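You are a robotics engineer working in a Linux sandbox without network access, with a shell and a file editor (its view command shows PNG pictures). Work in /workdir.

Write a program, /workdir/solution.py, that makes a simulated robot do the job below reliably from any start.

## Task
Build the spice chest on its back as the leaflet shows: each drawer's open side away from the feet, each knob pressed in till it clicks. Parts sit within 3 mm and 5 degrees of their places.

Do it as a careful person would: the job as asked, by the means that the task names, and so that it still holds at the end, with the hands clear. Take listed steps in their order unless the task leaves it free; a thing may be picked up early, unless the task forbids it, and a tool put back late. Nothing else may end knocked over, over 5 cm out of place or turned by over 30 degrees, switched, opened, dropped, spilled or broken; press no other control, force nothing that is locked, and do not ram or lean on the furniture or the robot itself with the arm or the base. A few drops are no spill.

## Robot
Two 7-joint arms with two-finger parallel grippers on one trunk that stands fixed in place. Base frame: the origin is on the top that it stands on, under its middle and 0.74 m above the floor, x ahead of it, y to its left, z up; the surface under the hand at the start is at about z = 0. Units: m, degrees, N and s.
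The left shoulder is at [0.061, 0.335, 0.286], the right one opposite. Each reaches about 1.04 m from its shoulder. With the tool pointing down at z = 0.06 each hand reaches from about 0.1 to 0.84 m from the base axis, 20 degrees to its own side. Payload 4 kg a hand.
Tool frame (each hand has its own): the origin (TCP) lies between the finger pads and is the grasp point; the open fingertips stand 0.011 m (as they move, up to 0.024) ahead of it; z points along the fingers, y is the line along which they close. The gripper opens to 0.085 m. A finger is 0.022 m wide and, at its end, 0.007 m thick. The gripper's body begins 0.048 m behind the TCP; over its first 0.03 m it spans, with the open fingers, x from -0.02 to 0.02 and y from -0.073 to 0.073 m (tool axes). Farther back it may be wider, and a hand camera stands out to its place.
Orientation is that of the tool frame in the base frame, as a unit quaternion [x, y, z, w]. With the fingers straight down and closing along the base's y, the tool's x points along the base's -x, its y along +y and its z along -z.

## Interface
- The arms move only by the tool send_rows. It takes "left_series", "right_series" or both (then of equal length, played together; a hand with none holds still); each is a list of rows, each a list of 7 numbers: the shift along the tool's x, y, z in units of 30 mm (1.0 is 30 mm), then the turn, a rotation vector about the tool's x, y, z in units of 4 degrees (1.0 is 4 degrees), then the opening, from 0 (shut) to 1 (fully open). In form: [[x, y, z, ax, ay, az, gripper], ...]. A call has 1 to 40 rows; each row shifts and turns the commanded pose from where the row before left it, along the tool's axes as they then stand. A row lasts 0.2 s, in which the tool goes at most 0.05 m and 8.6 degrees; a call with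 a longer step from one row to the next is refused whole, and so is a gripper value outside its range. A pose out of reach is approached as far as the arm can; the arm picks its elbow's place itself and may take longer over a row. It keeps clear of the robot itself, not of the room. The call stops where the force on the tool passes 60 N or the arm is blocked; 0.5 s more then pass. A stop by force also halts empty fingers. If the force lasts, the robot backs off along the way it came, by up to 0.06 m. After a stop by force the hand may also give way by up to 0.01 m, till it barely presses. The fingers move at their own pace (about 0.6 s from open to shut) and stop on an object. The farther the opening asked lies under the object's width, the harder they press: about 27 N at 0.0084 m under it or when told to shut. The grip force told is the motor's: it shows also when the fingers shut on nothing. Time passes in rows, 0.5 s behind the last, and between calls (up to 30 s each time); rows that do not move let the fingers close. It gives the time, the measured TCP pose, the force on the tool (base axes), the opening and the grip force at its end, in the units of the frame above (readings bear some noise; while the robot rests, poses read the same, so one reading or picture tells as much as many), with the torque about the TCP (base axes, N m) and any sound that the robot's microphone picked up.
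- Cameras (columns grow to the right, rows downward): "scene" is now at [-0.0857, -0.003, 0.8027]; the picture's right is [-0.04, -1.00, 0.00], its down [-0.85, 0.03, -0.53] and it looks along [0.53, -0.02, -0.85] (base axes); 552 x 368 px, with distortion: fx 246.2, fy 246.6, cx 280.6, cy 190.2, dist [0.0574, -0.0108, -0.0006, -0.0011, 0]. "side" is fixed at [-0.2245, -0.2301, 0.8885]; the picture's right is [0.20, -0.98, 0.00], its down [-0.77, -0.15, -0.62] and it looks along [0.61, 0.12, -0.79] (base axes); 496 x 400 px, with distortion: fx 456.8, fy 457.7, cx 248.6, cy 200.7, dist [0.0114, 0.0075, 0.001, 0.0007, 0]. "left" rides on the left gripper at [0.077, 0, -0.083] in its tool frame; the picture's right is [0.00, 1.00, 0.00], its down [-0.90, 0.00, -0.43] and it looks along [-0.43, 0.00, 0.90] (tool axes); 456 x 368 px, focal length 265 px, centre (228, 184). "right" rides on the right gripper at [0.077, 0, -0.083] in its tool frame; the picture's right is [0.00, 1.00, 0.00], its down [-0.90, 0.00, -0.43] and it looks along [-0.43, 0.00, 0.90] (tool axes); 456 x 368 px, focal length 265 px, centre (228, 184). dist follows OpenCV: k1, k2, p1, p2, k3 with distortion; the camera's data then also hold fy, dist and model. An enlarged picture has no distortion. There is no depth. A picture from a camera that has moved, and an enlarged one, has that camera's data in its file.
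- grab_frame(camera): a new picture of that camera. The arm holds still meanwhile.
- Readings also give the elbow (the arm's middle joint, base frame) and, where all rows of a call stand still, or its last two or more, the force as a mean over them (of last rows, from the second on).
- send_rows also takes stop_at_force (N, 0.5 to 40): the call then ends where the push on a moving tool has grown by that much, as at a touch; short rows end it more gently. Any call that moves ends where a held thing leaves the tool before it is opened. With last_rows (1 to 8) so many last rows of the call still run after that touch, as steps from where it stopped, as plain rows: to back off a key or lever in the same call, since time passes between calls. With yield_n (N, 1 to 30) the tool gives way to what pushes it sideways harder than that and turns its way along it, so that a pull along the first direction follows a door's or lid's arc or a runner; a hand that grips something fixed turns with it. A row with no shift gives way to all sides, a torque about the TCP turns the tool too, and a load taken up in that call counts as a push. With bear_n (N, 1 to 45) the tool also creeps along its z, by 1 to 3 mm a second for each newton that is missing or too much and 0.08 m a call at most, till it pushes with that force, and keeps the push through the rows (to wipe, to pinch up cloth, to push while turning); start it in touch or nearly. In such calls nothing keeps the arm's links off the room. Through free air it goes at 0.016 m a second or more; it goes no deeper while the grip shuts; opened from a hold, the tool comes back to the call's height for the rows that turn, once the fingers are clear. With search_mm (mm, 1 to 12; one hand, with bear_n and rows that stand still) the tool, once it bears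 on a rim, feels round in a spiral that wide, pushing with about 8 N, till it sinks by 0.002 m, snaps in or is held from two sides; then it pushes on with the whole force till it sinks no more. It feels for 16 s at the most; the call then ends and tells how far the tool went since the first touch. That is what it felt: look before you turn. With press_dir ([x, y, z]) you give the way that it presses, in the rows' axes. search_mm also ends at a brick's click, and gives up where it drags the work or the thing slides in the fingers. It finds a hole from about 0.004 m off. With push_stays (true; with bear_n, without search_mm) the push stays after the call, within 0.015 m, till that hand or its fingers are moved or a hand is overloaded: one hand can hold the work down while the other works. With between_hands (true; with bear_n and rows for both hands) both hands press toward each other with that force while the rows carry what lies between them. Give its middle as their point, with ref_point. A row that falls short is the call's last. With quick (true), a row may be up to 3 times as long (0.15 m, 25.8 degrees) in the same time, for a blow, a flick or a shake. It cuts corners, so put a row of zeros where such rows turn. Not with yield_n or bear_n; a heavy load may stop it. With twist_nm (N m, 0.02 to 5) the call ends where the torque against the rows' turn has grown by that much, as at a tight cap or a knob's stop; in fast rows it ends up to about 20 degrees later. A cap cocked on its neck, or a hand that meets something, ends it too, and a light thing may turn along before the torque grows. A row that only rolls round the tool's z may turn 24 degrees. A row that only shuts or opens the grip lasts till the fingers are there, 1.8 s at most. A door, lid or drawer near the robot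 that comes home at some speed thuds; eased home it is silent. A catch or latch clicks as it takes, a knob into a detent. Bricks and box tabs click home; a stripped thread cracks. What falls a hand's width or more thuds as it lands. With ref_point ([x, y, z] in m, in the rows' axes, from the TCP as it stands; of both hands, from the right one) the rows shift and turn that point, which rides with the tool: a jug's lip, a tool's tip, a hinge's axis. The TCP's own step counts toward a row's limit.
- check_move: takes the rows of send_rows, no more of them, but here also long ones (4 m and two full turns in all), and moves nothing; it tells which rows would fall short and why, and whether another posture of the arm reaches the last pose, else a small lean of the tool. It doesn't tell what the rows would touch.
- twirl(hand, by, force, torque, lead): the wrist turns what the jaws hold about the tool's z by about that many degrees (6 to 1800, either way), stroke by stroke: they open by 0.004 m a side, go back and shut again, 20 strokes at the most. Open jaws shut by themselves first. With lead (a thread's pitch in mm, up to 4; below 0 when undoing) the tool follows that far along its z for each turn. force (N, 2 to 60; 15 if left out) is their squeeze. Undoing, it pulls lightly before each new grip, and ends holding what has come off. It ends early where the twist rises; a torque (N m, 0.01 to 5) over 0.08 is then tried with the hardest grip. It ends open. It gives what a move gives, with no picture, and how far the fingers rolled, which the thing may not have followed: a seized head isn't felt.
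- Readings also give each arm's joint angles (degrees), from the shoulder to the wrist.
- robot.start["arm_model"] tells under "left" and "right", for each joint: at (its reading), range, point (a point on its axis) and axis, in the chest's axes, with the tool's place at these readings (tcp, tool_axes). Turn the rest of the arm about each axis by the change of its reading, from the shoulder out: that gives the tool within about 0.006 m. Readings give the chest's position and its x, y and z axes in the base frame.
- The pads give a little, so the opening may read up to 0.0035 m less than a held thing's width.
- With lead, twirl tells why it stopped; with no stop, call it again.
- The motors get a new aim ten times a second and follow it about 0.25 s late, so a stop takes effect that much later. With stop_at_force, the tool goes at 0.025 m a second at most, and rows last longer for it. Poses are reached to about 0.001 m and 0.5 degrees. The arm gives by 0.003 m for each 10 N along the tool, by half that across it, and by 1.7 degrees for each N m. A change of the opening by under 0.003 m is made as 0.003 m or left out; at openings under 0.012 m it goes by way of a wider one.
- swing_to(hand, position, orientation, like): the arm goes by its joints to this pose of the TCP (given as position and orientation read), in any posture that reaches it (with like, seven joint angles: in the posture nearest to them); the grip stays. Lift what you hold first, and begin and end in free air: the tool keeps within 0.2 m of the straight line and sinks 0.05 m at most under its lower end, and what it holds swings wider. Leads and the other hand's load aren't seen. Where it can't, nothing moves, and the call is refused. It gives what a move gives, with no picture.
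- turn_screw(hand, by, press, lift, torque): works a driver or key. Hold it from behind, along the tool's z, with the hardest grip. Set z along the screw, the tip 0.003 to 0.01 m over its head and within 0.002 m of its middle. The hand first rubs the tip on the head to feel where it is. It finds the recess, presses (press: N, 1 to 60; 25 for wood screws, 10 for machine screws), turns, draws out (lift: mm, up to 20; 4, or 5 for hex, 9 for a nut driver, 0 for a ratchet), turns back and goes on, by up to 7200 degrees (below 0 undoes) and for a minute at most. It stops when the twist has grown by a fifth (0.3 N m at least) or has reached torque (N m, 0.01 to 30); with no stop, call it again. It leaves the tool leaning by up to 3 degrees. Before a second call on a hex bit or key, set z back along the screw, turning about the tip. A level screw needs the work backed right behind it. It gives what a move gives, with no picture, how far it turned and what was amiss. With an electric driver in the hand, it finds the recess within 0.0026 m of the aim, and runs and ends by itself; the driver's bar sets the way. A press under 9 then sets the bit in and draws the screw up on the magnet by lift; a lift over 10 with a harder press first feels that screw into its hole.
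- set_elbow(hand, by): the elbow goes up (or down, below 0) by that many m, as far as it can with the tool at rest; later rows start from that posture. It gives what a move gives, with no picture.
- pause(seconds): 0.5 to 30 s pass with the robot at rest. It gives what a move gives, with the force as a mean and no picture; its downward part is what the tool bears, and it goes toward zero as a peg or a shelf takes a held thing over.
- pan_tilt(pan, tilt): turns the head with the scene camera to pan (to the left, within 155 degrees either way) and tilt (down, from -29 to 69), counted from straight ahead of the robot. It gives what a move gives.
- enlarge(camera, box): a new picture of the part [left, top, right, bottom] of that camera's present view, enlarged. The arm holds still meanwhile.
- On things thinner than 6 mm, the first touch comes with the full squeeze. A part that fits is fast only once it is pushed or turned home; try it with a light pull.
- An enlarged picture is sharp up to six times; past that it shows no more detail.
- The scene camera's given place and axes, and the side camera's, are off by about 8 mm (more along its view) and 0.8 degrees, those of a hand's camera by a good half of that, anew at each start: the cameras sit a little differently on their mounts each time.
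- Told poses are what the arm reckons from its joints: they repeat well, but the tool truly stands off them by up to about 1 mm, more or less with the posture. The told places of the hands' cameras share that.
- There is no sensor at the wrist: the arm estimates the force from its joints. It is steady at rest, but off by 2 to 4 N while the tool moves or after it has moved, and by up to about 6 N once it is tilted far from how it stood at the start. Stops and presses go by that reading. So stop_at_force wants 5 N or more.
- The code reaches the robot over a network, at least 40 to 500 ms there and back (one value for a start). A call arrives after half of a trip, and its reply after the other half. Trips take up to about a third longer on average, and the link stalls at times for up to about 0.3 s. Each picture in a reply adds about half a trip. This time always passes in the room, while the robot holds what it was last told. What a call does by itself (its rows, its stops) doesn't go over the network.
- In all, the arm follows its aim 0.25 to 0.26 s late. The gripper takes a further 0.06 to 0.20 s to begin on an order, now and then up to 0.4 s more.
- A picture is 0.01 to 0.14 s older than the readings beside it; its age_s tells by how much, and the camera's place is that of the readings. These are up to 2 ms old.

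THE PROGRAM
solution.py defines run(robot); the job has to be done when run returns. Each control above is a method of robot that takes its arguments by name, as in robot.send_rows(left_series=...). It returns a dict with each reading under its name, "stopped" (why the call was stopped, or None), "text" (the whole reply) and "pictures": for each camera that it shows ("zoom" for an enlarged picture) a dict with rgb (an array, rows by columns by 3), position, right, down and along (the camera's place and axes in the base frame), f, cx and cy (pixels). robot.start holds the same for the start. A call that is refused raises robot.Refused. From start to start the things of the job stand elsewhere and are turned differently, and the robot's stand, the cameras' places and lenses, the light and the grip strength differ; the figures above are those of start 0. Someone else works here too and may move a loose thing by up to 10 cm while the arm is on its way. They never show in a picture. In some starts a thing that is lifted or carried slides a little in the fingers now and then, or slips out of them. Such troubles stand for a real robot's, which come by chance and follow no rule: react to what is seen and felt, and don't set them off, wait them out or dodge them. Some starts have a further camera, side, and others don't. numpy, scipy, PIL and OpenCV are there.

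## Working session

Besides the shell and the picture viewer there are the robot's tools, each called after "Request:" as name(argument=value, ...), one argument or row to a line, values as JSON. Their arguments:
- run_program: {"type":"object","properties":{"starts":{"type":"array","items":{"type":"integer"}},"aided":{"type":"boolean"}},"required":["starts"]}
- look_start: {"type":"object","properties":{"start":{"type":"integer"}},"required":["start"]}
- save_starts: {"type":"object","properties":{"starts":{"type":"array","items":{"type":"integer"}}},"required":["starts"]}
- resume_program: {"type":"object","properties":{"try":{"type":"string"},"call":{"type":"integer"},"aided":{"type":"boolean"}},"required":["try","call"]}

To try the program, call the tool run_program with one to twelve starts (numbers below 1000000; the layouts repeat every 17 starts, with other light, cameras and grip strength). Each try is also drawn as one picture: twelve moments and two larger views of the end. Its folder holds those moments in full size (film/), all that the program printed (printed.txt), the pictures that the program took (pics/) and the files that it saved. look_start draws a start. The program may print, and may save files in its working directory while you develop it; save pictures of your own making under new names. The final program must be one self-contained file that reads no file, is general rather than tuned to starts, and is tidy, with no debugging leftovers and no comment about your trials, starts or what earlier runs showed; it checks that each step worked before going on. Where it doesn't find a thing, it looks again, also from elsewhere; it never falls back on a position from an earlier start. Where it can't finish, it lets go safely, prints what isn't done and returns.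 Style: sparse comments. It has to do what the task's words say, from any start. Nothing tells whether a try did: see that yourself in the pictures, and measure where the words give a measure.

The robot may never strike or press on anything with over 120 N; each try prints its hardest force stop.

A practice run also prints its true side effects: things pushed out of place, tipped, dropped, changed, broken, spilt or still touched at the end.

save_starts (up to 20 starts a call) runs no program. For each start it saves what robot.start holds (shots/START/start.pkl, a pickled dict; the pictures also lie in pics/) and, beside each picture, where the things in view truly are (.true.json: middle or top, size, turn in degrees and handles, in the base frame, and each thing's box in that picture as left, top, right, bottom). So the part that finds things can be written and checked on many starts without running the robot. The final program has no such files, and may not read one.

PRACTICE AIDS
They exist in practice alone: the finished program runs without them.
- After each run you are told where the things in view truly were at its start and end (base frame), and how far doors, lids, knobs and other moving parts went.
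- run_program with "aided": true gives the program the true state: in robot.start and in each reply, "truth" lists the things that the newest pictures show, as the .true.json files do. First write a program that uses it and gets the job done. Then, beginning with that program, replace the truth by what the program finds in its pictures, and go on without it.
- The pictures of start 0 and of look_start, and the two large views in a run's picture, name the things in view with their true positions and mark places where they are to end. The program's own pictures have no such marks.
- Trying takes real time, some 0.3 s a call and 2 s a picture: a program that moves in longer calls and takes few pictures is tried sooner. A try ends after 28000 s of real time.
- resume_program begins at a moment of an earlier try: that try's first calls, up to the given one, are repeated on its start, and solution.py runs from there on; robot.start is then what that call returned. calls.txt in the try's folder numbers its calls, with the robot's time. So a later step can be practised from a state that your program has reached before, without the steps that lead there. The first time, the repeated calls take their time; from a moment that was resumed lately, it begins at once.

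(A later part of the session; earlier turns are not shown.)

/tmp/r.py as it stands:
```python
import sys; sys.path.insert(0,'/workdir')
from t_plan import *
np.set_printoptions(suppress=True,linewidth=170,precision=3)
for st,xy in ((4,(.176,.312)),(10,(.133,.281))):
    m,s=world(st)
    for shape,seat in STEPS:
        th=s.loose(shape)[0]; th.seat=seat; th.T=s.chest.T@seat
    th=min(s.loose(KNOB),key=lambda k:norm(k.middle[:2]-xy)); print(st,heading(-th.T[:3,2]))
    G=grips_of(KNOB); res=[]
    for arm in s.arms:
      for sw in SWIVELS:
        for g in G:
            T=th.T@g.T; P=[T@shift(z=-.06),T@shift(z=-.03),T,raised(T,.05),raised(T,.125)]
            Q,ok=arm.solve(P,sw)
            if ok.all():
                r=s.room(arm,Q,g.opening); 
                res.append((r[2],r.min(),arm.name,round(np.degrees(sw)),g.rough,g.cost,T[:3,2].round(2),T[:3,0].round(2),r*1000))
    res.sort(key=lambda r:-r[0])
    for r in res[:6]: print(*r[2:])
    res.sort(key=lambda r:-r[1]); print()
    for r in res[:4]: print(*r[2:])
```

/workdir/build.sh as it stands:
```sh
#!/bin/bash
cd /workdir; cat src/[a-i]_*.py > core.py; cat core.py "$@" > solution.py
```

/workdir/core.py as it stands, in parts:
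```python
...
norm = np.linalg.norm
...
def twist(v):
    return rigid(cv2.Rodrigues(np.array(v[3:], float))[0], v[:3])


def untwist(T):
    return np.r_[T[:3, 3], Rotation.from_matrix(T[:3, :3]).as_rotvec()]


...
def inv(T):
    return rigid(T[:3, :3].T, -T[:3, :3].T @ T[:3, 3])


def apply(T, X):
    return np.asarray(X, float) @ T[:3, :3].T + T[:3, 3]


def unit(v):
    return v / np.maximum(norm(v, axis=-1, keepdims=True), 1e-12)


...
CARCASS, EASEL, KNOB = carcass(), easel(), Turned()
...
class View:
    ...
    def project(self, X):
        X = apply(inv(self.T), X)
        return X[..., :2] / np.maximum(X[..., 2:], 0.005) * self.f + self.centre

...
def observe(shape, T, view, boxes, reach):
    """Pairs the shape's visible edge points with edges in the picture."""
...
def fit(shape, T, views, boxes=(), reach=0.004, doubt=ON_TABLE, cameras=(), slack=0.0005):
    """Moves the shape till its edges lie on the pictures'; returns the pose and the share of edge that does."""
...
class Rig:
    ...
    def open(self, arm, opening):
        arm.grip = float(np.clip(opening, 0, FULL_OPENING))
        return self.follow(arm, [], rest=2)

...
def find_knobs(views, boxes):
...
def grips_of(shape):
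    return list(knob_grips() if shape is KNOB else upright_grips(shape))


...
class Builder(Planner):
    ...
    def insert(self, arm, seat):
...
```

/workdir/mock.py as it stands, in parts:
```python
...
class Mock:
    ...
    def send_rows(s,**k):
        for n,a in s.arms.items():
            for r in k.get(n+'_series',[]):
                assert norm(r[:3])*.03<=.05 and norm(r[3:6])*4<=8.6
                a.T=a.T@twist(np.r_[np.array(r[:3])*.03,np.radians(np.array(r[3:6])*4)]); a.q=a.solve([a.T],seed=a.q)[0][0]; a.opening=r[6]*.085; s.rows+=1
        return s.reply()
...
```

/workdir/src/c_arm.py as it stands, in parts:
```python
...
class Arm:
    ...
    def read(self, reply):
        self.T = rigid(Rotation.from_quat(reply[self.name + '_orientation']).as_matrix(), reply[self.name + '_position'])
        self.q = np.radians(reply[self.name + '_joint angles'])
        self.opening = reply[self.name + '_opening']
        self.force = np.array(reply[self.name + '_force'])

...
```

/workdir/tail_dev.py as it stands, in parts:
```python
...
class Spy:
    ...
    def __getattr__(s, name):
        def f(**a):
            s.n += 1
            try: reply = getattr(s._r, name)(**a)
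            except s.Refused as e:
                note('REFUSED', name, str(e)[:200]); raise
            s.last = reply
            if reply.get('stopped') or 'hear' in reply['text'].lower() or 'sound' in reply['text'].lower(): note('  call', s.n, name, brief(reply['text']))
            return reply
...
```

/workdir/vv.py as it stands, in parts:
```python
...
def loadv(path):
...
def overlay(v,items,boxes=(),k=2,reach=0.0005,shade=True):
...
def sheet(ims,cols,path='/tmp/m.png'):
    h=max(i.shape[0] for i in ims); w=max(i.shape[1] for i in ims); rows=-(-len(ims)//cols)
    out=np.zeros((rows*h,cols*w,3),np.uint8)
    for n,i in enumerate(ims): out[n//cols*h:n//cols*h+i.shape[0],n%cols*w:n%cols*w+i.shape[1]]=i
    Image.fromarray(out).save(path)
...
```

```bash
cd /workdir && sed -i "s/            s.last = reply/            if 'clock' in reply: s.last = reply/" tail_dev.py && ./build.sh tail_dev.py; python /tmp/r.py | cut -c1-150
```

```text
4 6.000000000000001
right -35 False 4.75 [-0.02  0.25 -0.97] [ 1.    0.05 -0.01] [13.649  8.177 -2.657  2.288  2.261]
right 0 False 4.75 [-0.02  0.25 -0.97] [ 1.    0.05 -0.01] [13.649  8.177 -2.658  2.288  2.261]
right -35 False 3.583333333333333 [-0.01  0.14 -0.99] [ 1.    0.08 -0.  ] [-0.277 -2.839 -5.269 -5.817 -5.892]
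right 0 False 3.583333333333333 [-0.01  0.14 -0.99] [ 1.    0.08 -0.  ] [-0.277 -2.84  -5.271 -5.817 -5.892]
right 0 True 7.6753534766590015 [ 0.06  0.23 -0.97] [ 0.97 -0.24 -0.  ] [ -5.275  -8.514 -11.152 -11.94  -11.874]
right -35 True 7.6753534766590015 [ 0.06  0.23 -0.97] [ 0.97 -0.24 -0.  ] [ -5.275  -8.513 -11.152 -11.939 -11.873]

right -35 False 4.75 [-0.02  0.25 -0.97] [ 1.    0.05 -0.01] [13.649  8.177 -2.657  2.288  2.261]
right 0 False 4.75 [-0.02  0.25 -0.97] [ 1.    0.05 -0.01] [13.649  8.177 -2.658  2.288  2.261]
right -35 False 3.583333333333333 [-0.01  0.14 -0.99] [ 1.    0.08 -0.  ] [-0.277 -2.839 -5.269 -5.817 -5.892]
right 0 False 3.583333333333333 [-0.01  0.14 -0.99] [ 1.    0.08 -0.  ] [-0.277 -2.84  -5.271 -5.817 -5.892]
10 143.0
right -35 True 7.976120943019874 [-0.01  0.24 -0.97] [1.   0.05 0.  ] [12.41   9.316  4.361  6.501  7.397]
right 0 True 7.976120943019874 [-0.01  0.24 -0.97] [1.   0.05 0.  ] [12.41   9.317  4.354  6.501  7.397]
left -35 True 7.40630778703665 [ 0.15  0.69 -0.71] [-0.15 -0.69 -0.71] [-4.257 -0.414 -2.948  6.111  5.33 ]
right -35 True 7.40630778703665 [ 0.15  0.69 -0.71] [0.15 0.69 0.71] [-4.475 -0.415 -2.984  6.111  5.33 ]
right -35 True 7.40630778703665 [ 0.15  0.69 -0.71] [-0.15 -0.69 -0.71] [-4.361 -0.415 -2.984  6.111  5.33 ]
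left 0 True 7.40630778703665 [ 0.15  0.69 -0.71] [-0.15 -0.69 -0.71] [-4.249 -0.415 -2.984  6.111  5.33 ]

right -35 True 7.976120943019874 [-0.01  0.24 -0.97] [1.   0.05 0.  ] [12.41   9.316  4.361  6.501  7.397]
right 0 True 7.976120943019874 [-0.01  0.24 -0.97] [1.   0.05 0.  ] [12.41   9.317  4.354  6.501  7.397]
right -35 True 6.90630778703665 [ 0.1   0.49 -0.87] [-0.18 -0.85 -0.5 ] [21.376  9.473 -4.017  0.71   1.972]
right -35 True 6.90630778703665 [ 0.1   0.49 -0.87] [0.18 0.85 0.5 ] [13.96   8.051 -4.017 -1.706 -3.809]
```

Request:
run_program(
  starts=[7,2],
  aided=true,
)

```text
start 7: the program ran to its end; ended at 923 s after 402 calls; force stops 0; side effects: sc knob1 is still touched; picture: runs/010_start7/film.png
truly, at the start (base frame, m): spice chest carcass middle [0.314, -0.033, 0.047], turned -96.0 degrees; single groove shelf middle [0.343, 0.199, 0.046], turned -80.0 degrees; double groove shelf middle [0.384, 0.207, 0.046], turned -80.0 degrees; wide divider middle [0.293, 0.237, 0.046], turned -80.0 degrees; narrow divider middle [0.309, 0.148, 0.046], turned -80.0 degrees; long drawer box middle [0.511, -0.359, 0.04], turned 116.0 degrees; deep drawer box middle [0.2, -0.193, 0.04], turned 14.0 degrees; deep drawer box middle [0.365, -0.196, 0.04], turned 11.0 degrees; shallow drawer box middle [0.39, -0.315, 0.04], turned -95.0 degrees; shallow drawer box middle [0.322, -0.405, 0.04], turned 98.0 degrees; turned walnut knob middle [0.133, 0.302, 0.008], turned 130.0 degrees; turned walnut knob middle [0.479, 0.132, 0.008], turned -10.0 degrees; turned walnut knob middle [0.104, 0.015, 0.008], turned 158.0 degrees; turned walnut knob middle [0.446, 0.163, 0.008], turned -177.0 degrees; turned walnut knob middle [0.149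, 0.228, 0.008], turned 68.0 degrees; turned walnut knob middle [0.106, 0.193, 0.008], turned -154.0 degrees
truly, at the end (base frame, m): spice chest carcass middle [0.315, -0.034, 0.047], turned -96.0 degrees; single groove shelf middle [0.301, -0.032, 0.046], turned -96.0 degrees; double groove shelf middle [0.353, -0.038, 0.046], turned -96.0 degrees; wide divider middle [0.328, -0.035, 0.046], turned -6.0 degrees; narrow divider middle [0.375, -0.04, 0.046], turned -6.0 degrees; long drawer box middle [0.272, -0.029, 0.046], turned -96.0 degrees; deep drawer box middle [0.324, -0.078, 0.046], turned -96.0 degrees; deep drawer box middle [0.332, 0.008, 0.046], turned -96.0 degrees; shallow drawer box middle [0.38, 0.004, 0.046], turned -96.0 degrees; shallow drawer box middle [0.37, -0.082, 0.046], turned -96.0 degrees; turned walnut knob middle [0.132, 0.302, 0.038], turned 128.0 degrees; turned walnut knob middle [0.259, -0.058, 0.094], turned 40.0 degrees; turned walnut knob middle [0.276, 0.014, 0.094], turned 17.0 degrees; turned walnut knob middle [0.332, 0.008, 0.094], turned -65.0 degrees; turned walnut knob middle [0.38, 0.004, 0.094], turned 7.0 degrees; turned walnut knob middle [0.311, -0.008, 0.094], turned -19.0 degrees
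q, arm.opening if opening is None else opening, False)
                          ~~~~~~~~~~^^^^^^^^^^^^^^^^^^^^^^^^^^^^^^^^^^^^^^^^^^^^^^^^^^^^^^^^^^^^
  File "solution.py", line 832, in route
    raise Trouble(f'no free way for the {arm.name} arm')
<run_path>.Trouble: no free way for the right arm

clock 923.3 calls 402 pictures 62

start 2: the program ran to its end; ended at 220 s after 82 calls; force stops 0; side effects: none; picture: runs/010_start2/film.png
truly, at the start (base frame, m): spice chest carcass middle [0.207, 0.16, 0.047], turned 7.0 degrees; single groove shelf middle [0.435, 0.497, 0.046], turned -82.0 degrees; double groove shelf middle [0.477, 0.502, 0.046], turned -82.0 degrees; wide divider middle [0.387, 0.536, 0.046], turned -82.0 degrees; narrow divider middle [0.399, 0.447, 0.046], turned -82.0 degrees; long drawer box middle [0.175, -0.058, 0.04], turned -104.0 degrees; deep drawer box middle [0.41, 0.113, 0.04], turned 93.0 degrees; deep drawer box middle [0.288, -0.04, 0.04], turned -69.0 degrees; shallow drawer box middle [0.438, -0.05, 0.04], turned 11.0 degrees; shallow drawer box middle [0.375, -0.21, 0.04], turned -78.0 degrees; turned walnut knob middle [0.157, 0.543, 0.008], turned 94.0 degrees; turned walnut knob middle [0.239, 0.361, 0.008], turned -5.0 degrees; turned walnut knob middle [0.385, 0.303, 0.008], turned -56.0 degrees; turned walnut knob middle [0.105, 0.511, 0.008], turned 74.0 degrees; turned walnut knob middle [0.122, 0.423, 0.008], turned -37.0 degrees; turned walnut knob middle [0.377, 0.357, 0.008], turned 131.0 degrees
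truly, at the end (base frame, m): spice chest carcass middle [0.207, 0.16, 0.047], turned 7.0 degrees; single groove shelf middle [0.209, 0.147, 0.046], turned 7.0 degrees; double groove shelf middle [0.478, 0.495, 0.046], turned -83.0 degrees; wide divider middle [0.387, 0.536, 0.046], turned -82.0 degrees; narrow divider middle [0.399, 0.447, 0.046], turned -82.0 degrees; long drawer box middle [0.175, -0.058, 0.04], turned -104.0 degrees; deep drawer box middle [0.41, 0.113, 0.04], turned 93.0 degrees; deep drawer box middle [0.288, -0.04, 0.04], turned -69.0 degrees; shallow drawer box middle [0.438, -0.05, 0.04], turned 11.0 degrees; shallow drawer box middle [0.375, -0.21, 0.04], turned -78.0 degrees; turned walnut knob middle [0.157, 0.543, 0.008], turned 94.0 degrees; turned walnut knob middle [0.239, 0.361, 0.008], turned -5.0 degrees; turned walnut knob middle [0.385, 0.303, 0.008], turned -56.0 degrees; turned walnut knob middle [0.105, 0.511, 0.008], turned 74.0 degrees; turned walnut knob middle [0.122, 0.423, 0.008], turned -37.0 degrees; turned walnut knob middle [0.377, 0.357, 0.008], turned 131.0 degrees
)
    ~~~~~~~~~^^^^^^^^^^^^^^^^^^^^^^
  File "solution.py", line 777, in move
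    raise Trouble(f'the {arm.name} arm was stopped: {reply["stopped"]}')
<run_path>.Trouble: the left arm was stopped: stopped in row 3 (left hand): the held thing left the tool; the commanded pose is now the measured one

clock 219.8 calls 82 pictures 24
```

```bash
cd /workdir; cut -c1-210 runs/010_start7/log.txt | grep -v "^  File\|^    " | head -170; echo; cut -c1-250 runs/010_start2/log.txt | head -22
```

```text
[58 154s] groove 1 0.8681 0.0134
[58 154s] plan single groove shelf left 0.0 False
[61 162s] sight 0.8323 [-1.18 -0.42 -0.01 -0.01 -0.    0.06]
[66 171s] grip 0.008 0.008 [-0.2  -0.44  0.22 -0.01  0.16  0.19]
[70 177s] hold 0.6667 [-0.02  0.06 -1.28 -0.03  0.06  0.  ]
[70 177s] chest 0.9757 [314.81 -32.88   0.22] -95.9465
[73 180s] above single groove shelf [  1.36   0.47 127.  ] 0.0 0
[74 186s] rise 0.0
[74 186s] down [ 0.22 -0.13 -2.31] [-2.1  0.4  1.3]
[77 189s] done single groove shelf [ 0.36  0.37 40.  ] 0.0 0
[77 189s] plan double groove shelf left 0.0 False
[80 194s] sight 0.8204 [ 1.76  0.05 -0.01  0.    0.   -0.05]
[83 200s] grip 0.008 0.008 [ 0.33 -0.18  0.44  0.   -0.    0.16]
[87 207s] hold 0.8409 [-0.04 -0.15 -2.1  -0.02  0.64 -0.  ]
[87 207s] chest 0.973 [315.19 -33.74   0.18] -95.9032
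[89 209s] above double groove shelf [  0.1  -0.7 128. ] 0.0 1
[90 214s] rise 0.0
[90 214s] down [ 0.1   1.17 -2.11] [-2.4 -1.3 -1.2]
[93 218s] done double groove shelf [-0.01  0.29 40.  ] 0.0 0
[93 218s] plan wide divider left 0.0 False
[96 223s] sight 0.9818 [-0.28  0.02 -0.04  0.02  0.01  0.01]
[101 232s] grip 0.008 0.008 [-0.03 -0.12  0.04 -0.06 -0.09  0.22]
[105 238s] hold 0.887 [-0.05  0.2  -0.35  0.07  0.21 -0.19]
[105 238s] chest 1.0 [315.23 -33.76   0.26] -95.8228
[109 242s] above wide divider [ -0.43  -0.36 126.  ] 0.0 0
[110 248s] rise 0.0
[110 248s] down [-0.03  0.17 -1.1 ] [-1.7 -0.2  1.6]
[113 252s] done wide divider [-0.43 -0.36 40.  ] 0.0 0
[113 252s] plan narrow divider left 0.0 False
[116 257s] sight 0.9573 [-0.35  0.42 -0.05  0.01  0.    0.63]
[120 264s] grip 0.008 0.008 [ 0.46  0.12 -0.27  0.24  0.1   0.11]
[124 270s] hold 0.8803 [ 0.54  0.16 -0.7   0.01  0.07 -0.15]
[124 270s] chest 0.9957 [315.45 -33.81   0.07] -95.7749
[128 275s] above narrow divider [ -0.49  -1.4  126.  ] 0.0 0
[129 280s] rise 0.0
[129 280s] down [-0.39 -0.16 -0.45] [-3.3  0.4  3.3]
[132 284s] done narrow divider [ 0.4 -0.3 40. ] 1.0 0
[137 302s] hollow long drawer -1 0.9787 0.348
[137 302s] plan long drawer right 0.0 False
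[141 310s] sight 0.9426 [-0.16 -0.26 -0.06  0.01 -0.01 -0.04]
[144 316s] grip 0.0507 0.051 [ 0.17 -0.05  0.24  0.05  0.51 -0.35]
[149 328s] hold 0.8077 [ 1.31  0.09  0.16 -0.01 -0.46  0.19]
[149 328s] chest 0.9588 [314.46 -33.59  -0.08] -95.765
[153 333s] above long drawer box [  0.52   0.22 125.  ] 0.0 0
[154 337s] rise 0.018
[154 337s] down [-0.05  0.41 18.45] [-0.1  0.  -0.2]
[157 341s] done long drawer box [-0.48  0.11 40.  ] 0.0 0
[160 351s] hollow deep drawer -1 0.9885 0.0157
[160 351s] plan deep drawer right 0.0 False
[163 357s] sight 0.8506 [-0.23 -0.04 -0.07 -0.03 -0.    0.01]
[167 364s] grip 0.0428 0.043 [ 0.13 -0.    0.49 -0.1  -0.13 -0.  ]
[171 372s] hold 0.7391 [-0.37  0.08  0.02  0.02 -0.15  0.28]
[171 372s] chest 0.9432 [314.87 -33.43   0.17] -95.6907
[173 374s] above deep drawer box [ -0.15  -0.08 126.  ] 0.0 0
[174 379s] rise 0.018
[174 379s] down [-0.2  -0.11 17.43] [ 0.5 -1.2  1.1]
[177 382s] done deep drawer box [-0.15 -0.08 40.  ] 0.0 0
[179 386s] hollow deep drawer 1 0.9885 0.0197
[179 386s] plan deep drawer left 0.0 False
[186 414s] sight 0.8519 [ 0.39 -0.07 -0.   -0.01  0.01 -0.12]
[189 420s] grip 0.0431 0.043 [-0.24  0.05 -0.26 -0.01  0.12  0.28]
[194 430s] hold 0.8671 [-0.75 -0.03 -0.2   0.01  0.24  0.37]
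[194 430s] chest 0.9188 [315.31 -33.8    0.33] -95.8283
[196 432s] above deep drawer box [ -0.58   0.95 126.  ] 0.0 0
[197 437s] rise 0.018
[197 437s] down [-0.04  0.02 18.54] [ 0.6 -0.2 -2.5]
[200 440s] done deep drawer box [-1.58  0.85 40.  ] 0.0 0
[202 445s] hollow shallow drawer 1 0.9881 0.0255
[202 445s] plan shallow drawer right 0.0 False
[209 475s] sight 0.8303 [-0.22 -0.37 -0.08 -0.01  0.01  0.16]
[213 482s] grip 0.0348 0.035 [ 0.03  0.15  0.31 -0.16  0.    0.06]
[217 489s] hold 0.85 [ 0.31 -0.27  0.71 -0.19 -0.13  0.11]
[217 489s] chest 0.8211 [314.59 -33.35   0.01] -95.7186
[221 493s] above shallow drawer box [ -0.19   0.28 125.  ] 1.0 0
[222 498s] rise 0.018
[222 498s] down [ 0.3  -0.23 18.77] [ 0.1 -0.4  1.9]
[225 501s] done shallow drawer box [-0.19  0.28 40.  ] 0.0 0
[229 515s] hollow shallow drawer 1 0.98 0.6227
[229 515s] plan shallow drawer right 0.0 False
[232 520s] sight 0.875 [ 0.19 -0.04 -0.08  0.01  0.   -0.01]
[237 528s] grip 0.0348 0.035 [-0.54  0.07 -0.39  0.01 -0.16  0.26]
[242 542s] hold 0.8212 [-0.31  0.15  0.23  0.12 -0.12  0.22]
[242 542s] chest 0.8171 [314.57 -33.23   0.03] -95.8235
[244 544s] above shallow drawer box [ -0.52   0.32 125.  ] 0.0 0
[245 548s] rise 0.018
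[245 548s] down [-0.03  0.24 18.67] [1.6 1.  0. ]
[248 552s] done shallow drawer box [-1.41 -0.78 40.  ] 0.0 0
[248 552s] plan knob right 1.9833 False
[253 564s] sight 1.0 [-0.21 -0.53 -0.55  0.22  0.44  0.31]
[256 570s] grip 0.0196 0.02 [-0.25  0.13  0.26 -0.08 -0.11  0.08]
[262 583s] hold 0.9333 [ 0.73  0.13 -0.69  0.08 -1.44 -0.  ]
[262 583s] chest 0.8065 [313.48 -33.29  -0.29] -95.8418
[264 585s] above turned walnut knob [-1.08  0.92  4.  ] -7.0 1
[265 588s] down [0.72 0.02 1.18] [ 4.8 -2.8 10.8]
[269 593s] done turned walnut knob [-0.17  0.51 -8.  ] -7.0 0
[269 593s] plan knob right 2.25 False
[273 600s] sight 1.0 [-0.28  0.25  0.01 -0.3  -0.65 -0.51]
[276 606s] grip 0.0192 0.02 [ 0.08 -0.2   0.15  0.01  0.21 -0.01]
[282 616s] hold 0.8438 [-0.5  -0.17  0.56 -0.94 -3.69  0.  ]
[282 616s] chest 0.6667 [316.29 -33.97   0.01] -95.6432
[285 620s] above turned walnut knob [1.43 1.01 4.  ] -16.0 1
[286 623s] down [-2.36  1.81  3.16] [ 2.3  1.9 20.5]
[290 628s] done turned walnut knob [-16.52   2.68  -8.  ] -89.0 77
[290 628s] plan knob left 0.15 False
[297 655s] sight 1.0 [-0.28  0.33  0.42 -0.63 -0.66  0.02]
[302 664s] grip 0.0192 0.02 [-0.82 -0.26 -0.04 -0.14 -0.07 -0.26]
[308 674s] hold 0.8582 [ 0.65 -0.06 -1.02 -0.18 -1.11 -0.  ]
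[308 674s] chest 0.7345 [315.04 -33.89   0.35] -95.7332
[310 677s] above turned walnut knob [0.47 0.82 5.  ] -14.0 0
[311 680s] down [ 0.49 -0.23 -0.01] [-1.1 -0.1  8.2]
[315 685s] done turned walnut knob [-0.16  0.04 -8.  ] -14.0 0
[315 685s] plan knob right 2.25 False
[324 724s] sight 1.0 [-0.39 -1.69 -0.   -2.77  3.92  1.03]
[328 731s] grip 0.0192 0.02 [-0.67 -0.08  0.34 -0.12  0.13  0.02]
[336 749s] hold 0.6071 [-0.17 -0.17 -0.14  0.1  -0.11  0.  ]
[336 749s] chest 0.768 [314.69 -33.38   0.03] -95.8755
[339 753s] above turned walnut knob [0.88 0.71 3.  ] -15.0 4
[340 756s] down [-1.27  3.22  3.8 ] [ 4.1  4.7 21.3]
[344 761s] done deep drawer box [ -0.03   1.11 -56.  ] -30.0 0
[344 761s] plan knob right 5.9063 True
[348 772s] sight 1.0 [-0.28 -0.09 -1.94 -0.8  -0.07 -2.11]
[351 779s] grip 0.0192 0.0309 [-0.23  0.33 -0.1  -0.16  0.08 -0.29]
[357 794s] plan knob right 0.15 False
[362 806s] sight 1.0 [  1.33 -12.54  -6.29  72.96   0.6   15.87]
[362 806s] plan knob left 1.5 False
[371 843s] sight 1.0 [ 0.02  0.73  0.09 -0.17 -0.54  0.11]
[374 849s] grip 0.0192 0.02 [-0.48  0.31  0.07 -0.13  0.04  0.09]
[381 864s] hold 0.9867 [-0.81  0.05 -0.85 -0.37  1.58  0.  ]
[381 864s] chest 0.6482 [315.18 -33.58   0.39] -95.7857
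[384 868s] above turned walnut knob [1.11 0.44 4.  ] -47.0 1
[385 871s] down [ 0.1  -0.52  0.09] [-0.9  0.6  5. ]
[389 876s] done turned walnut knob [ 1.11  0.44 -8.  ] -47.0 0
[389 876s] plan knob right 0.25 False
[398 916s] sight 1.0 [-0.34 -0.69 -0.75  0.85  0.61  0.49]
[401 922s] grip 0.0192 0.02 [-0.08 -0.22 -0.09  0.2  -0.2  -0.06]
Traceback (most recent call last):
<run_path>.Trouble: no free way for the right arm
calibration [array([ 4.05,  4.51, -0.3 , -0.07,  0.09,  0.28]), array([-7.7 , -4.36, -0.44,  0.03,  0.31,  0.2 ]), array([-2.81,  3.23,  3.93,  0.16, -0.5 ,  0.78])]

[55 158s] groove 1 0.8681 0.0241
[55 158s] plan single groove shelf left 0.0 False
[60 178s] sight 0.9017 [-1.62  0.1  -0.   -0.01 -0.    0.11]
[63 184s] grip 0.0079 0.008 [ 0.51 -0.1   0.19  0.17  0.01 -0.25]
[67 191s] hold 0.8434 [ 1.53  0.4  -1.09 -0.01 -0.55 -0.32]
[67 191s] chest 0.9787 [207.3  160.41  -0.26] 7.2789
[71 196s] above single groove shelf [  0.4    0.25 126.  ] 0.0 0
[72 202s] rise 0.0
[72 202s] down [-1.04 -0.58 -0.56] [0.6 1.8 7.5]
[75 206s] done single groove shelf [ 0.4   0.25 40.  ] 0.0 0
[75 206s] plan double groove shelf left 1.0 False
[78 212s] sight 0.9626 [-4.21 -0.2   0.06  0.03 -0.01  0.08]
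[81 218s] grip 0.0079 0.008 [-0.61 -0.57 -0.74 -0.09 -0.31  0.06]
  call 82 send_rows left joints allow a turn about the tool's z of: [140.0, -330.0] stopped in row 3 (left hand): the held thing left the tool; the commanded pose is now the measured one
Traceback (most recent call last):
  File "solution.py", line 1548, in run
    b.build()
    ~~~~~~~^^
  File "solution.py", line 1501, in build
    self.install(shape, seat)
    ~~~~~~~~~~~~^^^^^^^^^^^^^
  File "solution.py", line 1492, in install
```

View /workdir/runs/010_start7/film.png

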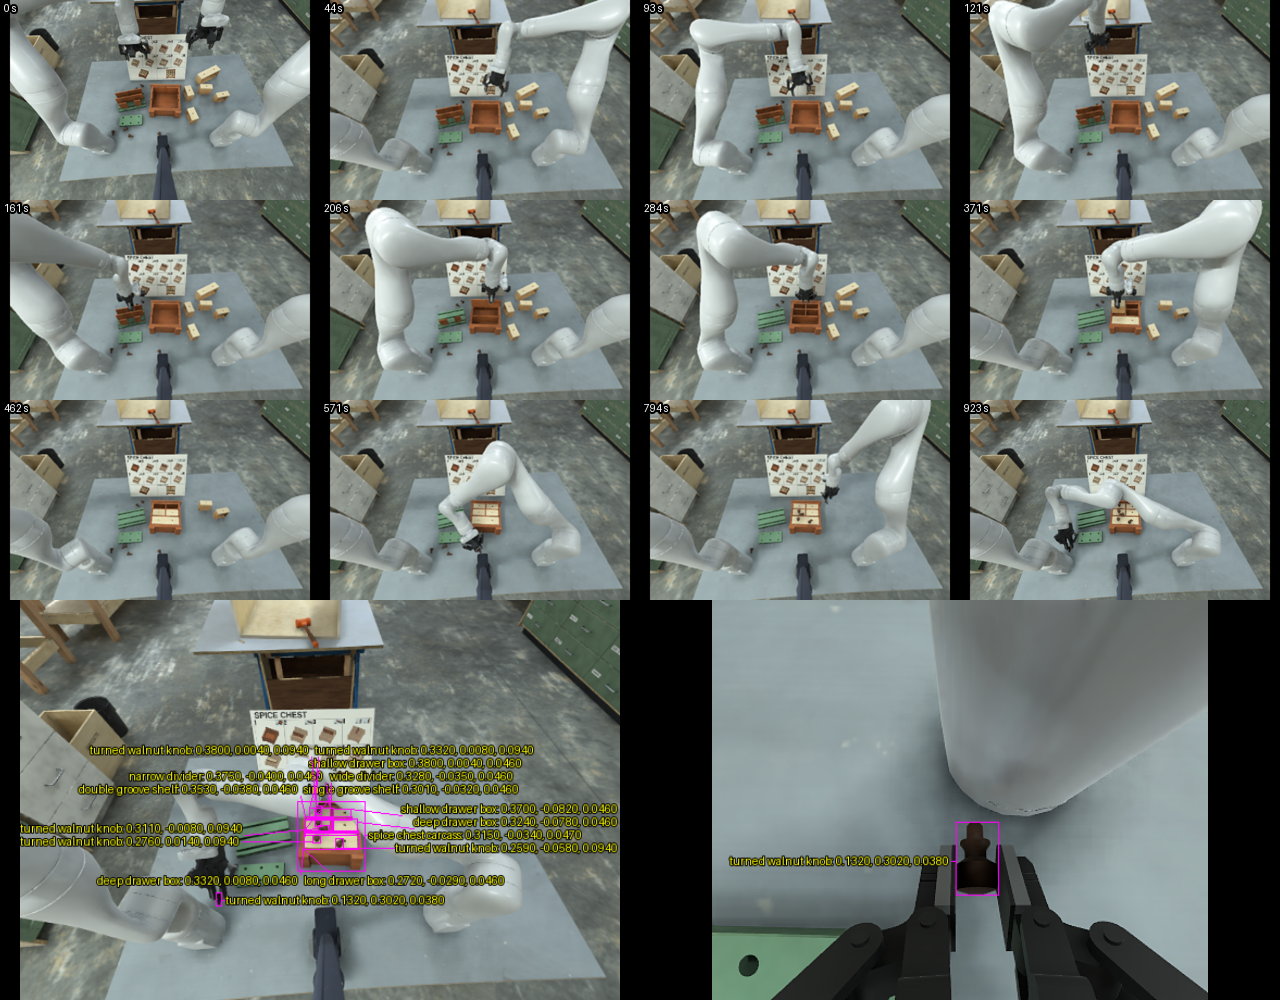

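```bash
cd /workdir && sed -n '264,268p;310,312p' runs/010_start7/calls.txt | cut -c1-300; cat > /tmp/r.py <<'E'
import sys; sys.path.insert(0,'/workdir')
from vv import *
d,c,V=loadv('/workdir/runs/010_start7')
sheet([v.rgb for v in V if v.tag in (261,262,281,282,335,336,252,323,380)],3)
print([v.tag for v in V][-24:])
E
python /tmp/r.py
```

```text
264 585.8 s grab_frame
265 588.5 s send_rows
266 590.4 s send_rows
267 592.2 s send_rows
268 593.4 s send_rows
310 677.5 s grab_frame
311 680.3 s send_rows
312 682.1 s send_rows
[202, 209, 217, 229, 232, 242, 253, 261, 262, 273, 281, 282, 297, 307, 308, 324, 335, 336, 348, 362, 371, 380, 381, 398]
```

View /tmp/m.png

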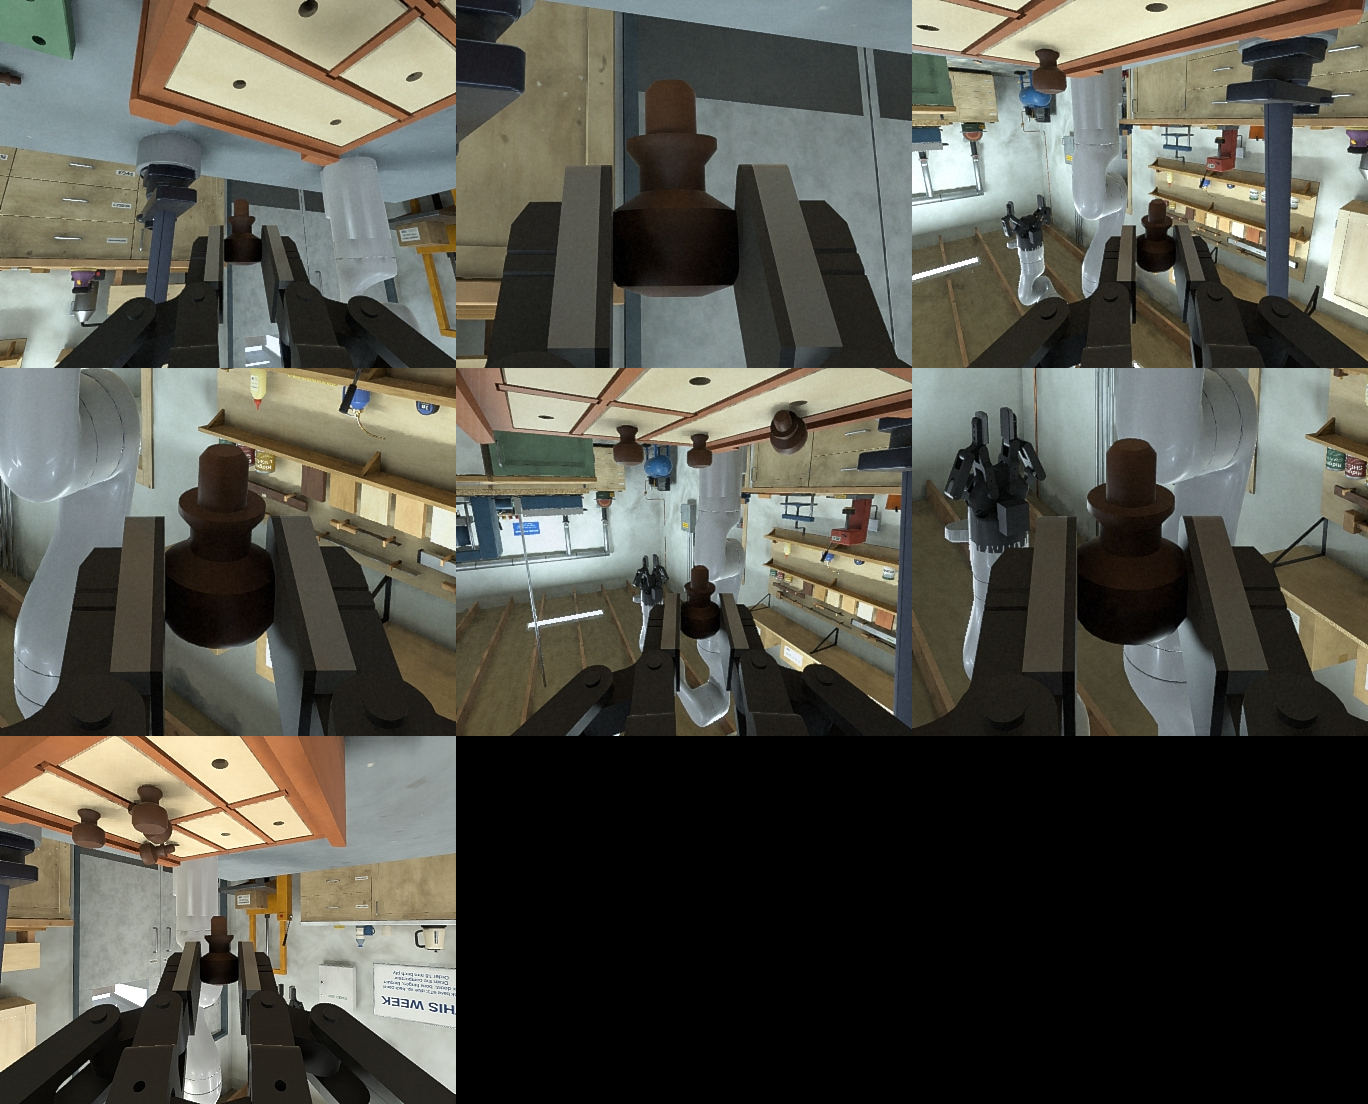

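```bash
cd /workdir && cat > /tmp/r.py <<'E'
import sys; sys.path.insert(0,'/workdir')
from vv import *
np.set_printoptions(suppress=True,linewidth=170,precision=2)
d,c,V=loadv('/workdir/runs/010_start7')
G=[g for g in grips_of(KNOB) if not g.rough]
ims=[]
for tag in (262,308,381,282):
    v=[v for v in V if v.tag==tag][0]
    best=max(((fit(KNOB,v.tool@h,[v],(),.002,(.0015,.0005,.0015,.01,.05,.001),slack=.0002)) for h in {g.hold.tobytes():g.hold for g in G[::2]}.values()),key=lambda f:f[1])
    T=best[0]; print(tag,best[1],v.f,untwist(inv(v.tool)@T)*(1000,1000,1000,57.3,57.3,57.3))
    v.rgb=(255*(v.rgb/255.)**.55).astype(np.uint8)
    im=overlay(v,[(KNOB,T)],k=4,shade=False); p=(v.project(apply(T,(0,0,-.009)))*4).astype(int)
    ims.append(im[p[1]-500:p[1]+500,p[0]-300:p[0]+300])
sheet(ims[:3],3)
E
python /tmp/r.py
```

```text
262 0.8545454545454545 870.0 [  -3.98   -0.12   21.18 -164.69    0.09   72.32]
308 0.8283582089552238 806.2 [ -3.9    0.06  18.76 173.26   0.07 -48.19]
381 0.8857142857142857 817.1 [ -3.06   0.07  19.67 152.3    0.   -95.97]
282 0.78125 737.4 [  -0.66    0.15   16.5   135.56    0.99 -117.25]
```

View /tmp/m.png

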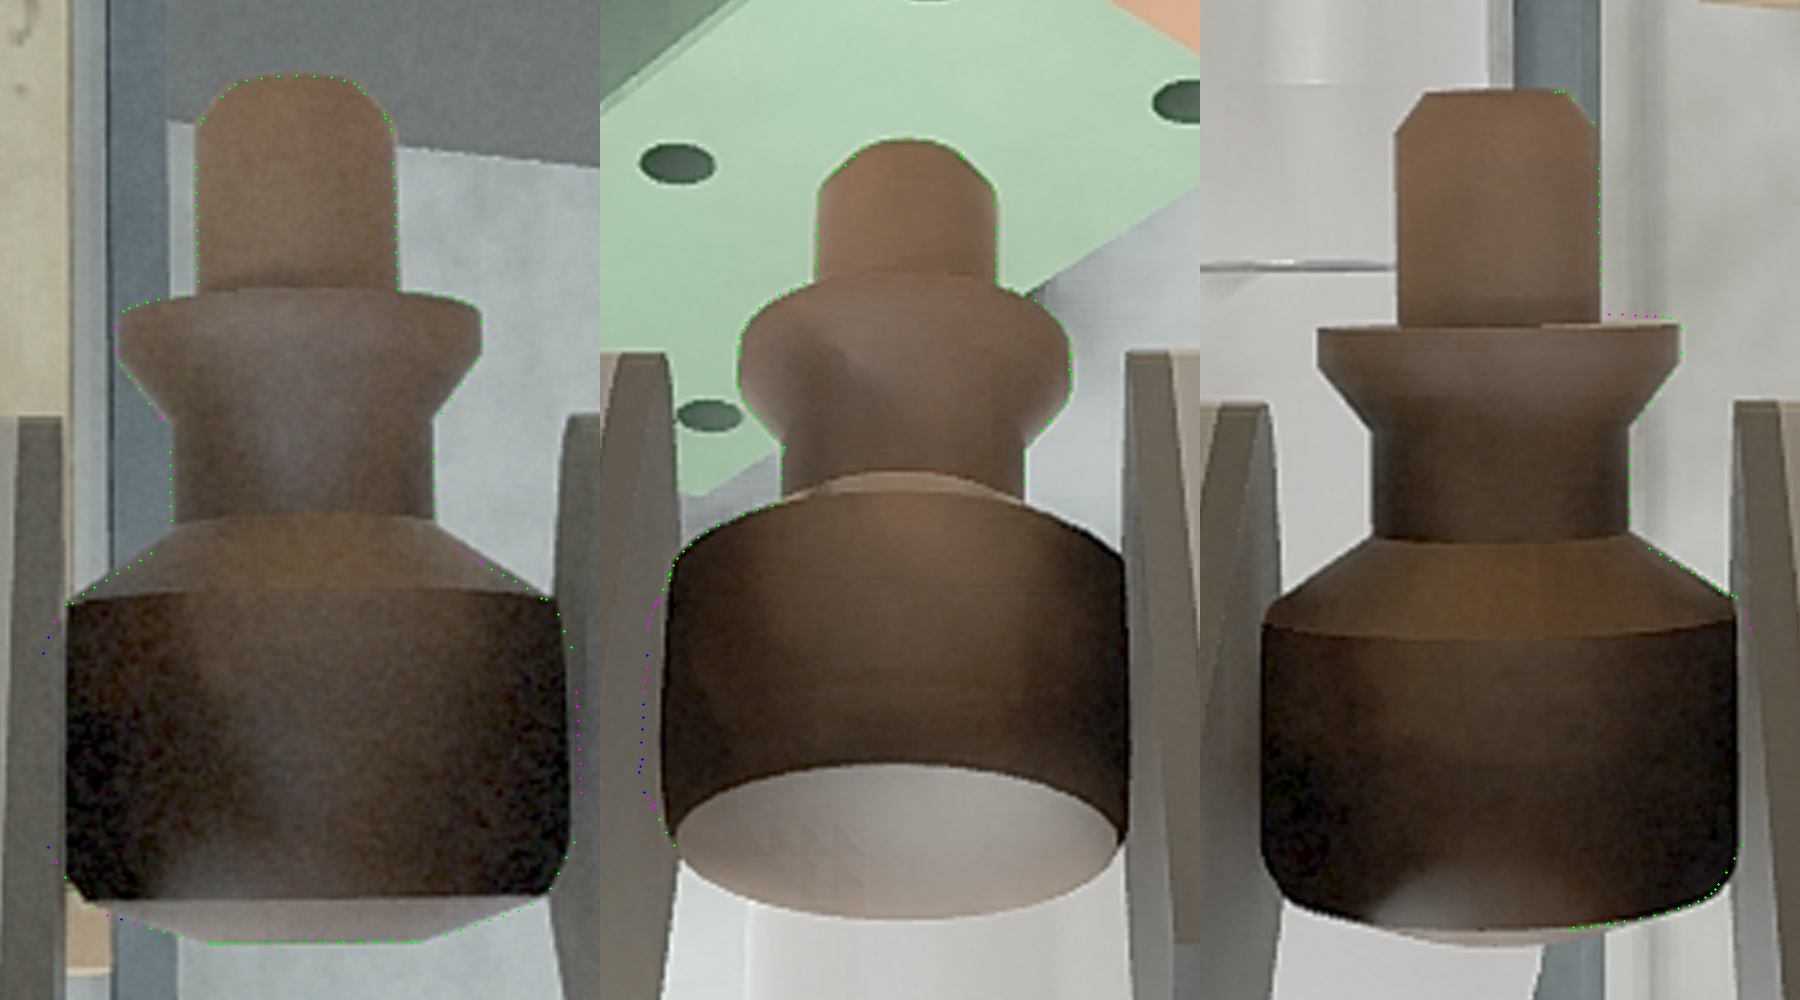

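```bash
cd /workdir && cat > /tmp/r.py <<'E'
import sys; sys.path.insert(0,'/workdir')
from vv import *
from scipy.optimize import least_squares
np.set_printoptions(suppress=True,linewidth=170,precision=2)
d,c,V=loadv('/workdir/runs/010_start7')
G=[g for g in grips_of(KNOB) if not g.rough]
data=[]
for tag in (262,308,381,282,336):
    v=[v for v in V if v.tag==tag][0]; v.open[:]=1; v.fingers=[]
    best=max(((fit(KNOB,v.tool@h,[v],(),.002,(.0015,.0005,.0015,.01,.05,.001),slack=.0002)) for h in {g.hold.tobytes():g.hold for g in G[::2]}.values()),key=lambda f:f[1])
    T=best[0]; o=observe(KNOB,T,v,(),.0008); px=o[1][o[3]]
    rays=unit(np.c_[(px-v.centre)/v.f,np.ones(len(px))])@v.T[:3,:3].T
    data.append((T,v.T[:3,3],rays))
def prof(p):
    return np.array([(-25,0),(-25,p[0]),(p[1],p[2]),(p[3],p[2]),(p[3],p[4]),(p[5],p[4]),(p[6],p[7]),(p[8],p[7]),(p[9],p[10]),(p[11],p[12]),(p[13],p[12]),(p[14],p[15]),(7,p[16]),(7,0)])
p0=np.array([2.6,-23.5,3.85,-16,7,-14.5,-11.8,5,-7.5,-5,9.2,-2,9.8,3,5.5,8.8,4])
def sdf(P,Q):
    A,B=P[:-1],P[1:]; t=np.clip(((Q[...,None,:]-A)*(B-A)).sum(-1)/((B-A)**2).sum(-1),0,1)
    dd=norm(Q[...,None,:]-A-t[...,None]*(B-A),axis=-1).min(-1)
    ins=Q[...,1]<np.interp(Q[...,0],P[:,0]+1e-6*np.arange(len(P)),P[:,1])
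    return np.where(ins,-dd,dd)
def res(z):
    P=prof(z[:17]); out=[(z[:17]-p0)*.02]
    for i,(T,eye,rays) in enumerate(data):
        w=z[17+5*i:22+5*i]; TT=T@twist([w[0]/1e3,w[1]/1e3,w[2]/1e3,w[3]/100,w[4]/100,0]); e=apply(inv(TT),eye)*1000; r=rays@TT[:3,:3]
        s0=-(r[:,:2]@e[:2])/(r[:,:2]**2).sum(1); X=e+r[:,None]*(s0[:,None]+np.linspace(-12,12,97))[...,None]
        out.append(sdf(P,np.dstack([X[...,2],np.hypot(X[...,0],X[...,1])])).min(1))
    return np.concatenate(out)
r=least_squares(res,np.r_[p0,np.zeros(5*len(data))],loss='cauchy',f_scale=.05,diff_step=None,x_scale=1,max_nfev=30)
print(prof(r.x[:17]).tolist().__repr__()[:0],prof(r.x[:17]).T,np.median(abs(r.fun)),r.x[17:].reshape(-1,5),sep='\n')
E
python /tmp/r.py
```

```text
[[-25.   -25.   -23.37 -15.97 -15.97 -14.53 -12.02  -7.97  -5.3   -1.99   4.01   5.42   7.     7.  ]
 [  0.     2.67   3.92   3.92   6.96   6.96   4.96   4.96   9.01   9.26   9.26   8.44   3.75   0.  ]]
0.028710928932688097
[[ 0.18 -0.09  0.01  0.43  0.3 ]
 [ 0.93 -0.03  0.54  0.05  0.48]
 [ 0.73 -0.04  0.04  0.03  0.  ]
 [ 0.86  0.08 -0.41 -0.26 -0.74]
 [ 0.91 -0.03 -0.42  0.91 -1.56]]
```

```bash
cd /workdir && python - <<'E'
s=open('/tmp/r.py').read()
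i=s.index("for tag in"); j=s.index("def prof")
s=s[:i]+'''ims=[]
for tag in (253,273,297,324,348,371,398):
    v=[v for v in V if v.tag==tag][0]; v.open[:]=1
    K=find_knobs([v],()); T=min(K,key=lambda k:norm(v.project(k.middle)-v.size/2)).T
    o=observe(KNOB,T,v,(),.0008); px=o[1][o[3]]
    rays=unit(np.c_[(px-v.centre)/v.f,np.ones(len(px))])@v.T[:3,:3].T
    data.append((T,v.T[:3,3],rays)); print(tag,v.f/norm(v.T[:3,3]-T[:3,3])/1000,np.degrees(np.arccos(T[2,2])))
    ims.append(overlay(v,[(KNOB,T)],k=1))
sheet(ims,4)
'''+s[j:]
s=s.replace("p0=np.array([2.6,-23.5,3.85,-16,7,-14.5,-11.8,5,-7.5,-5,9.2,-2,9.8,3,5.5,8.8,4])","p0=np.array([2.67,-23.4,3.92,-16,6.96,-14.5,-12,4.96,-8,-5.3,9.0,-2,9.8,3,5.4,8.45,3.75])").replace("*.02]","*np.array([1,1,1,1,1,1,1,1,1,.02,.02,.02,.02,.02,.02,.02,.02])]")
open('/tmp/r2.py','w').write(s)
E
python /tmp/r2.py
```

```text
253 3.7337562351784648 77.27385034366695
273 3.8986202145272055 75.83236210175868
297 3.6819510218430835 77.32009274117098
324 3.8532536780173916 76.07751973479505
348 3.463871070448632 76.69674082610204
371 3.9003385500063326 77.8974960324848
398 3.7478519932603875 77.26803153346573

[[-25.   -25.   -23.47 -16.03 -16.03 -14.58 -11.98  -7.92  -4.99  -2.81   2.79   5.52   7.     7.  ]
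 [  0.     2.69   3.86   3.86   6.93   6.93   4.9    4.9    9.39   9.92   9.92   8.43   3.9    0.  ]]
0.02640878772162359
[[-0.38  0.01 -0.02 -0.09 -1.09]
 [-0.25 -0.06  0.07  0.42 -2.8 ]
 [ 0.25 -0.01  0.31  0.   -0.19]
 [-0.65 -0.07  0.19  0.3  -2.56]
 [-0.85  0.58 -0.2  -1.59 -1.85]
 [-0.11  0.01  0.   -0.06  0.27]
 [-0.35  0.02 -0.03  0.11 -0.57]]
```

View /tmp/m.png

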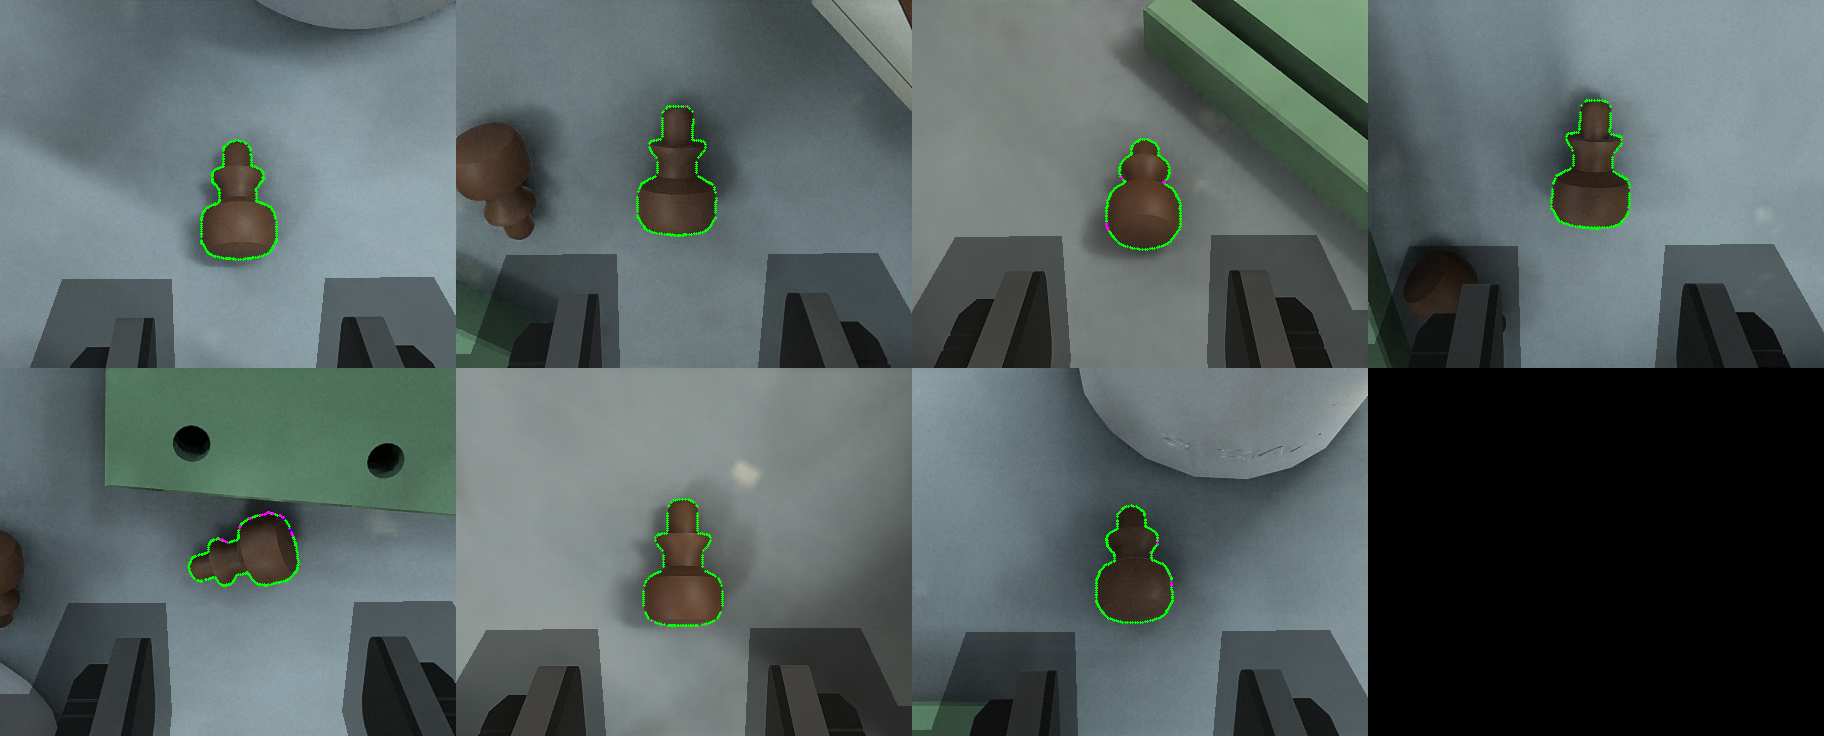

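```bash
cd /workdir && cat > solution.py <<'E'
import numpy as np
from scipy.spatial.transform import Rotation
def run(robot):
    r=robot.start; print([k for k in r.keys()])
    for i in range(7):
        R=Rotation.from_quat(r['right_orientation']).as_matrix()
        d=R.T@np.array([0,0,-.0015])/.03
        r=robot.send_rows(right_series=[[*d,0,0,0,0],[0,0,0,0,0,0,0],[0,0,0,0,0,0,0]])
        print(r['right_position'],r['right_force'],r['right_opening'],r['stopped'],[ (k,r[k]) for k in r if not k.startswith(('left','right','chest','head','text','pict','clock','stopped'))], [l for l in r['text'].split('\n') if not l.startswith(('left','right_','chest','head','clock'))])
    r=robot.send_rows(right_series=[[0,0,0,0,0,0,.4]]*3+[[*(R.T@np.array([0,0,1.])),0,0,0,.4]]*2)
    print(r['text'])
E
```

```text
(no output)
```

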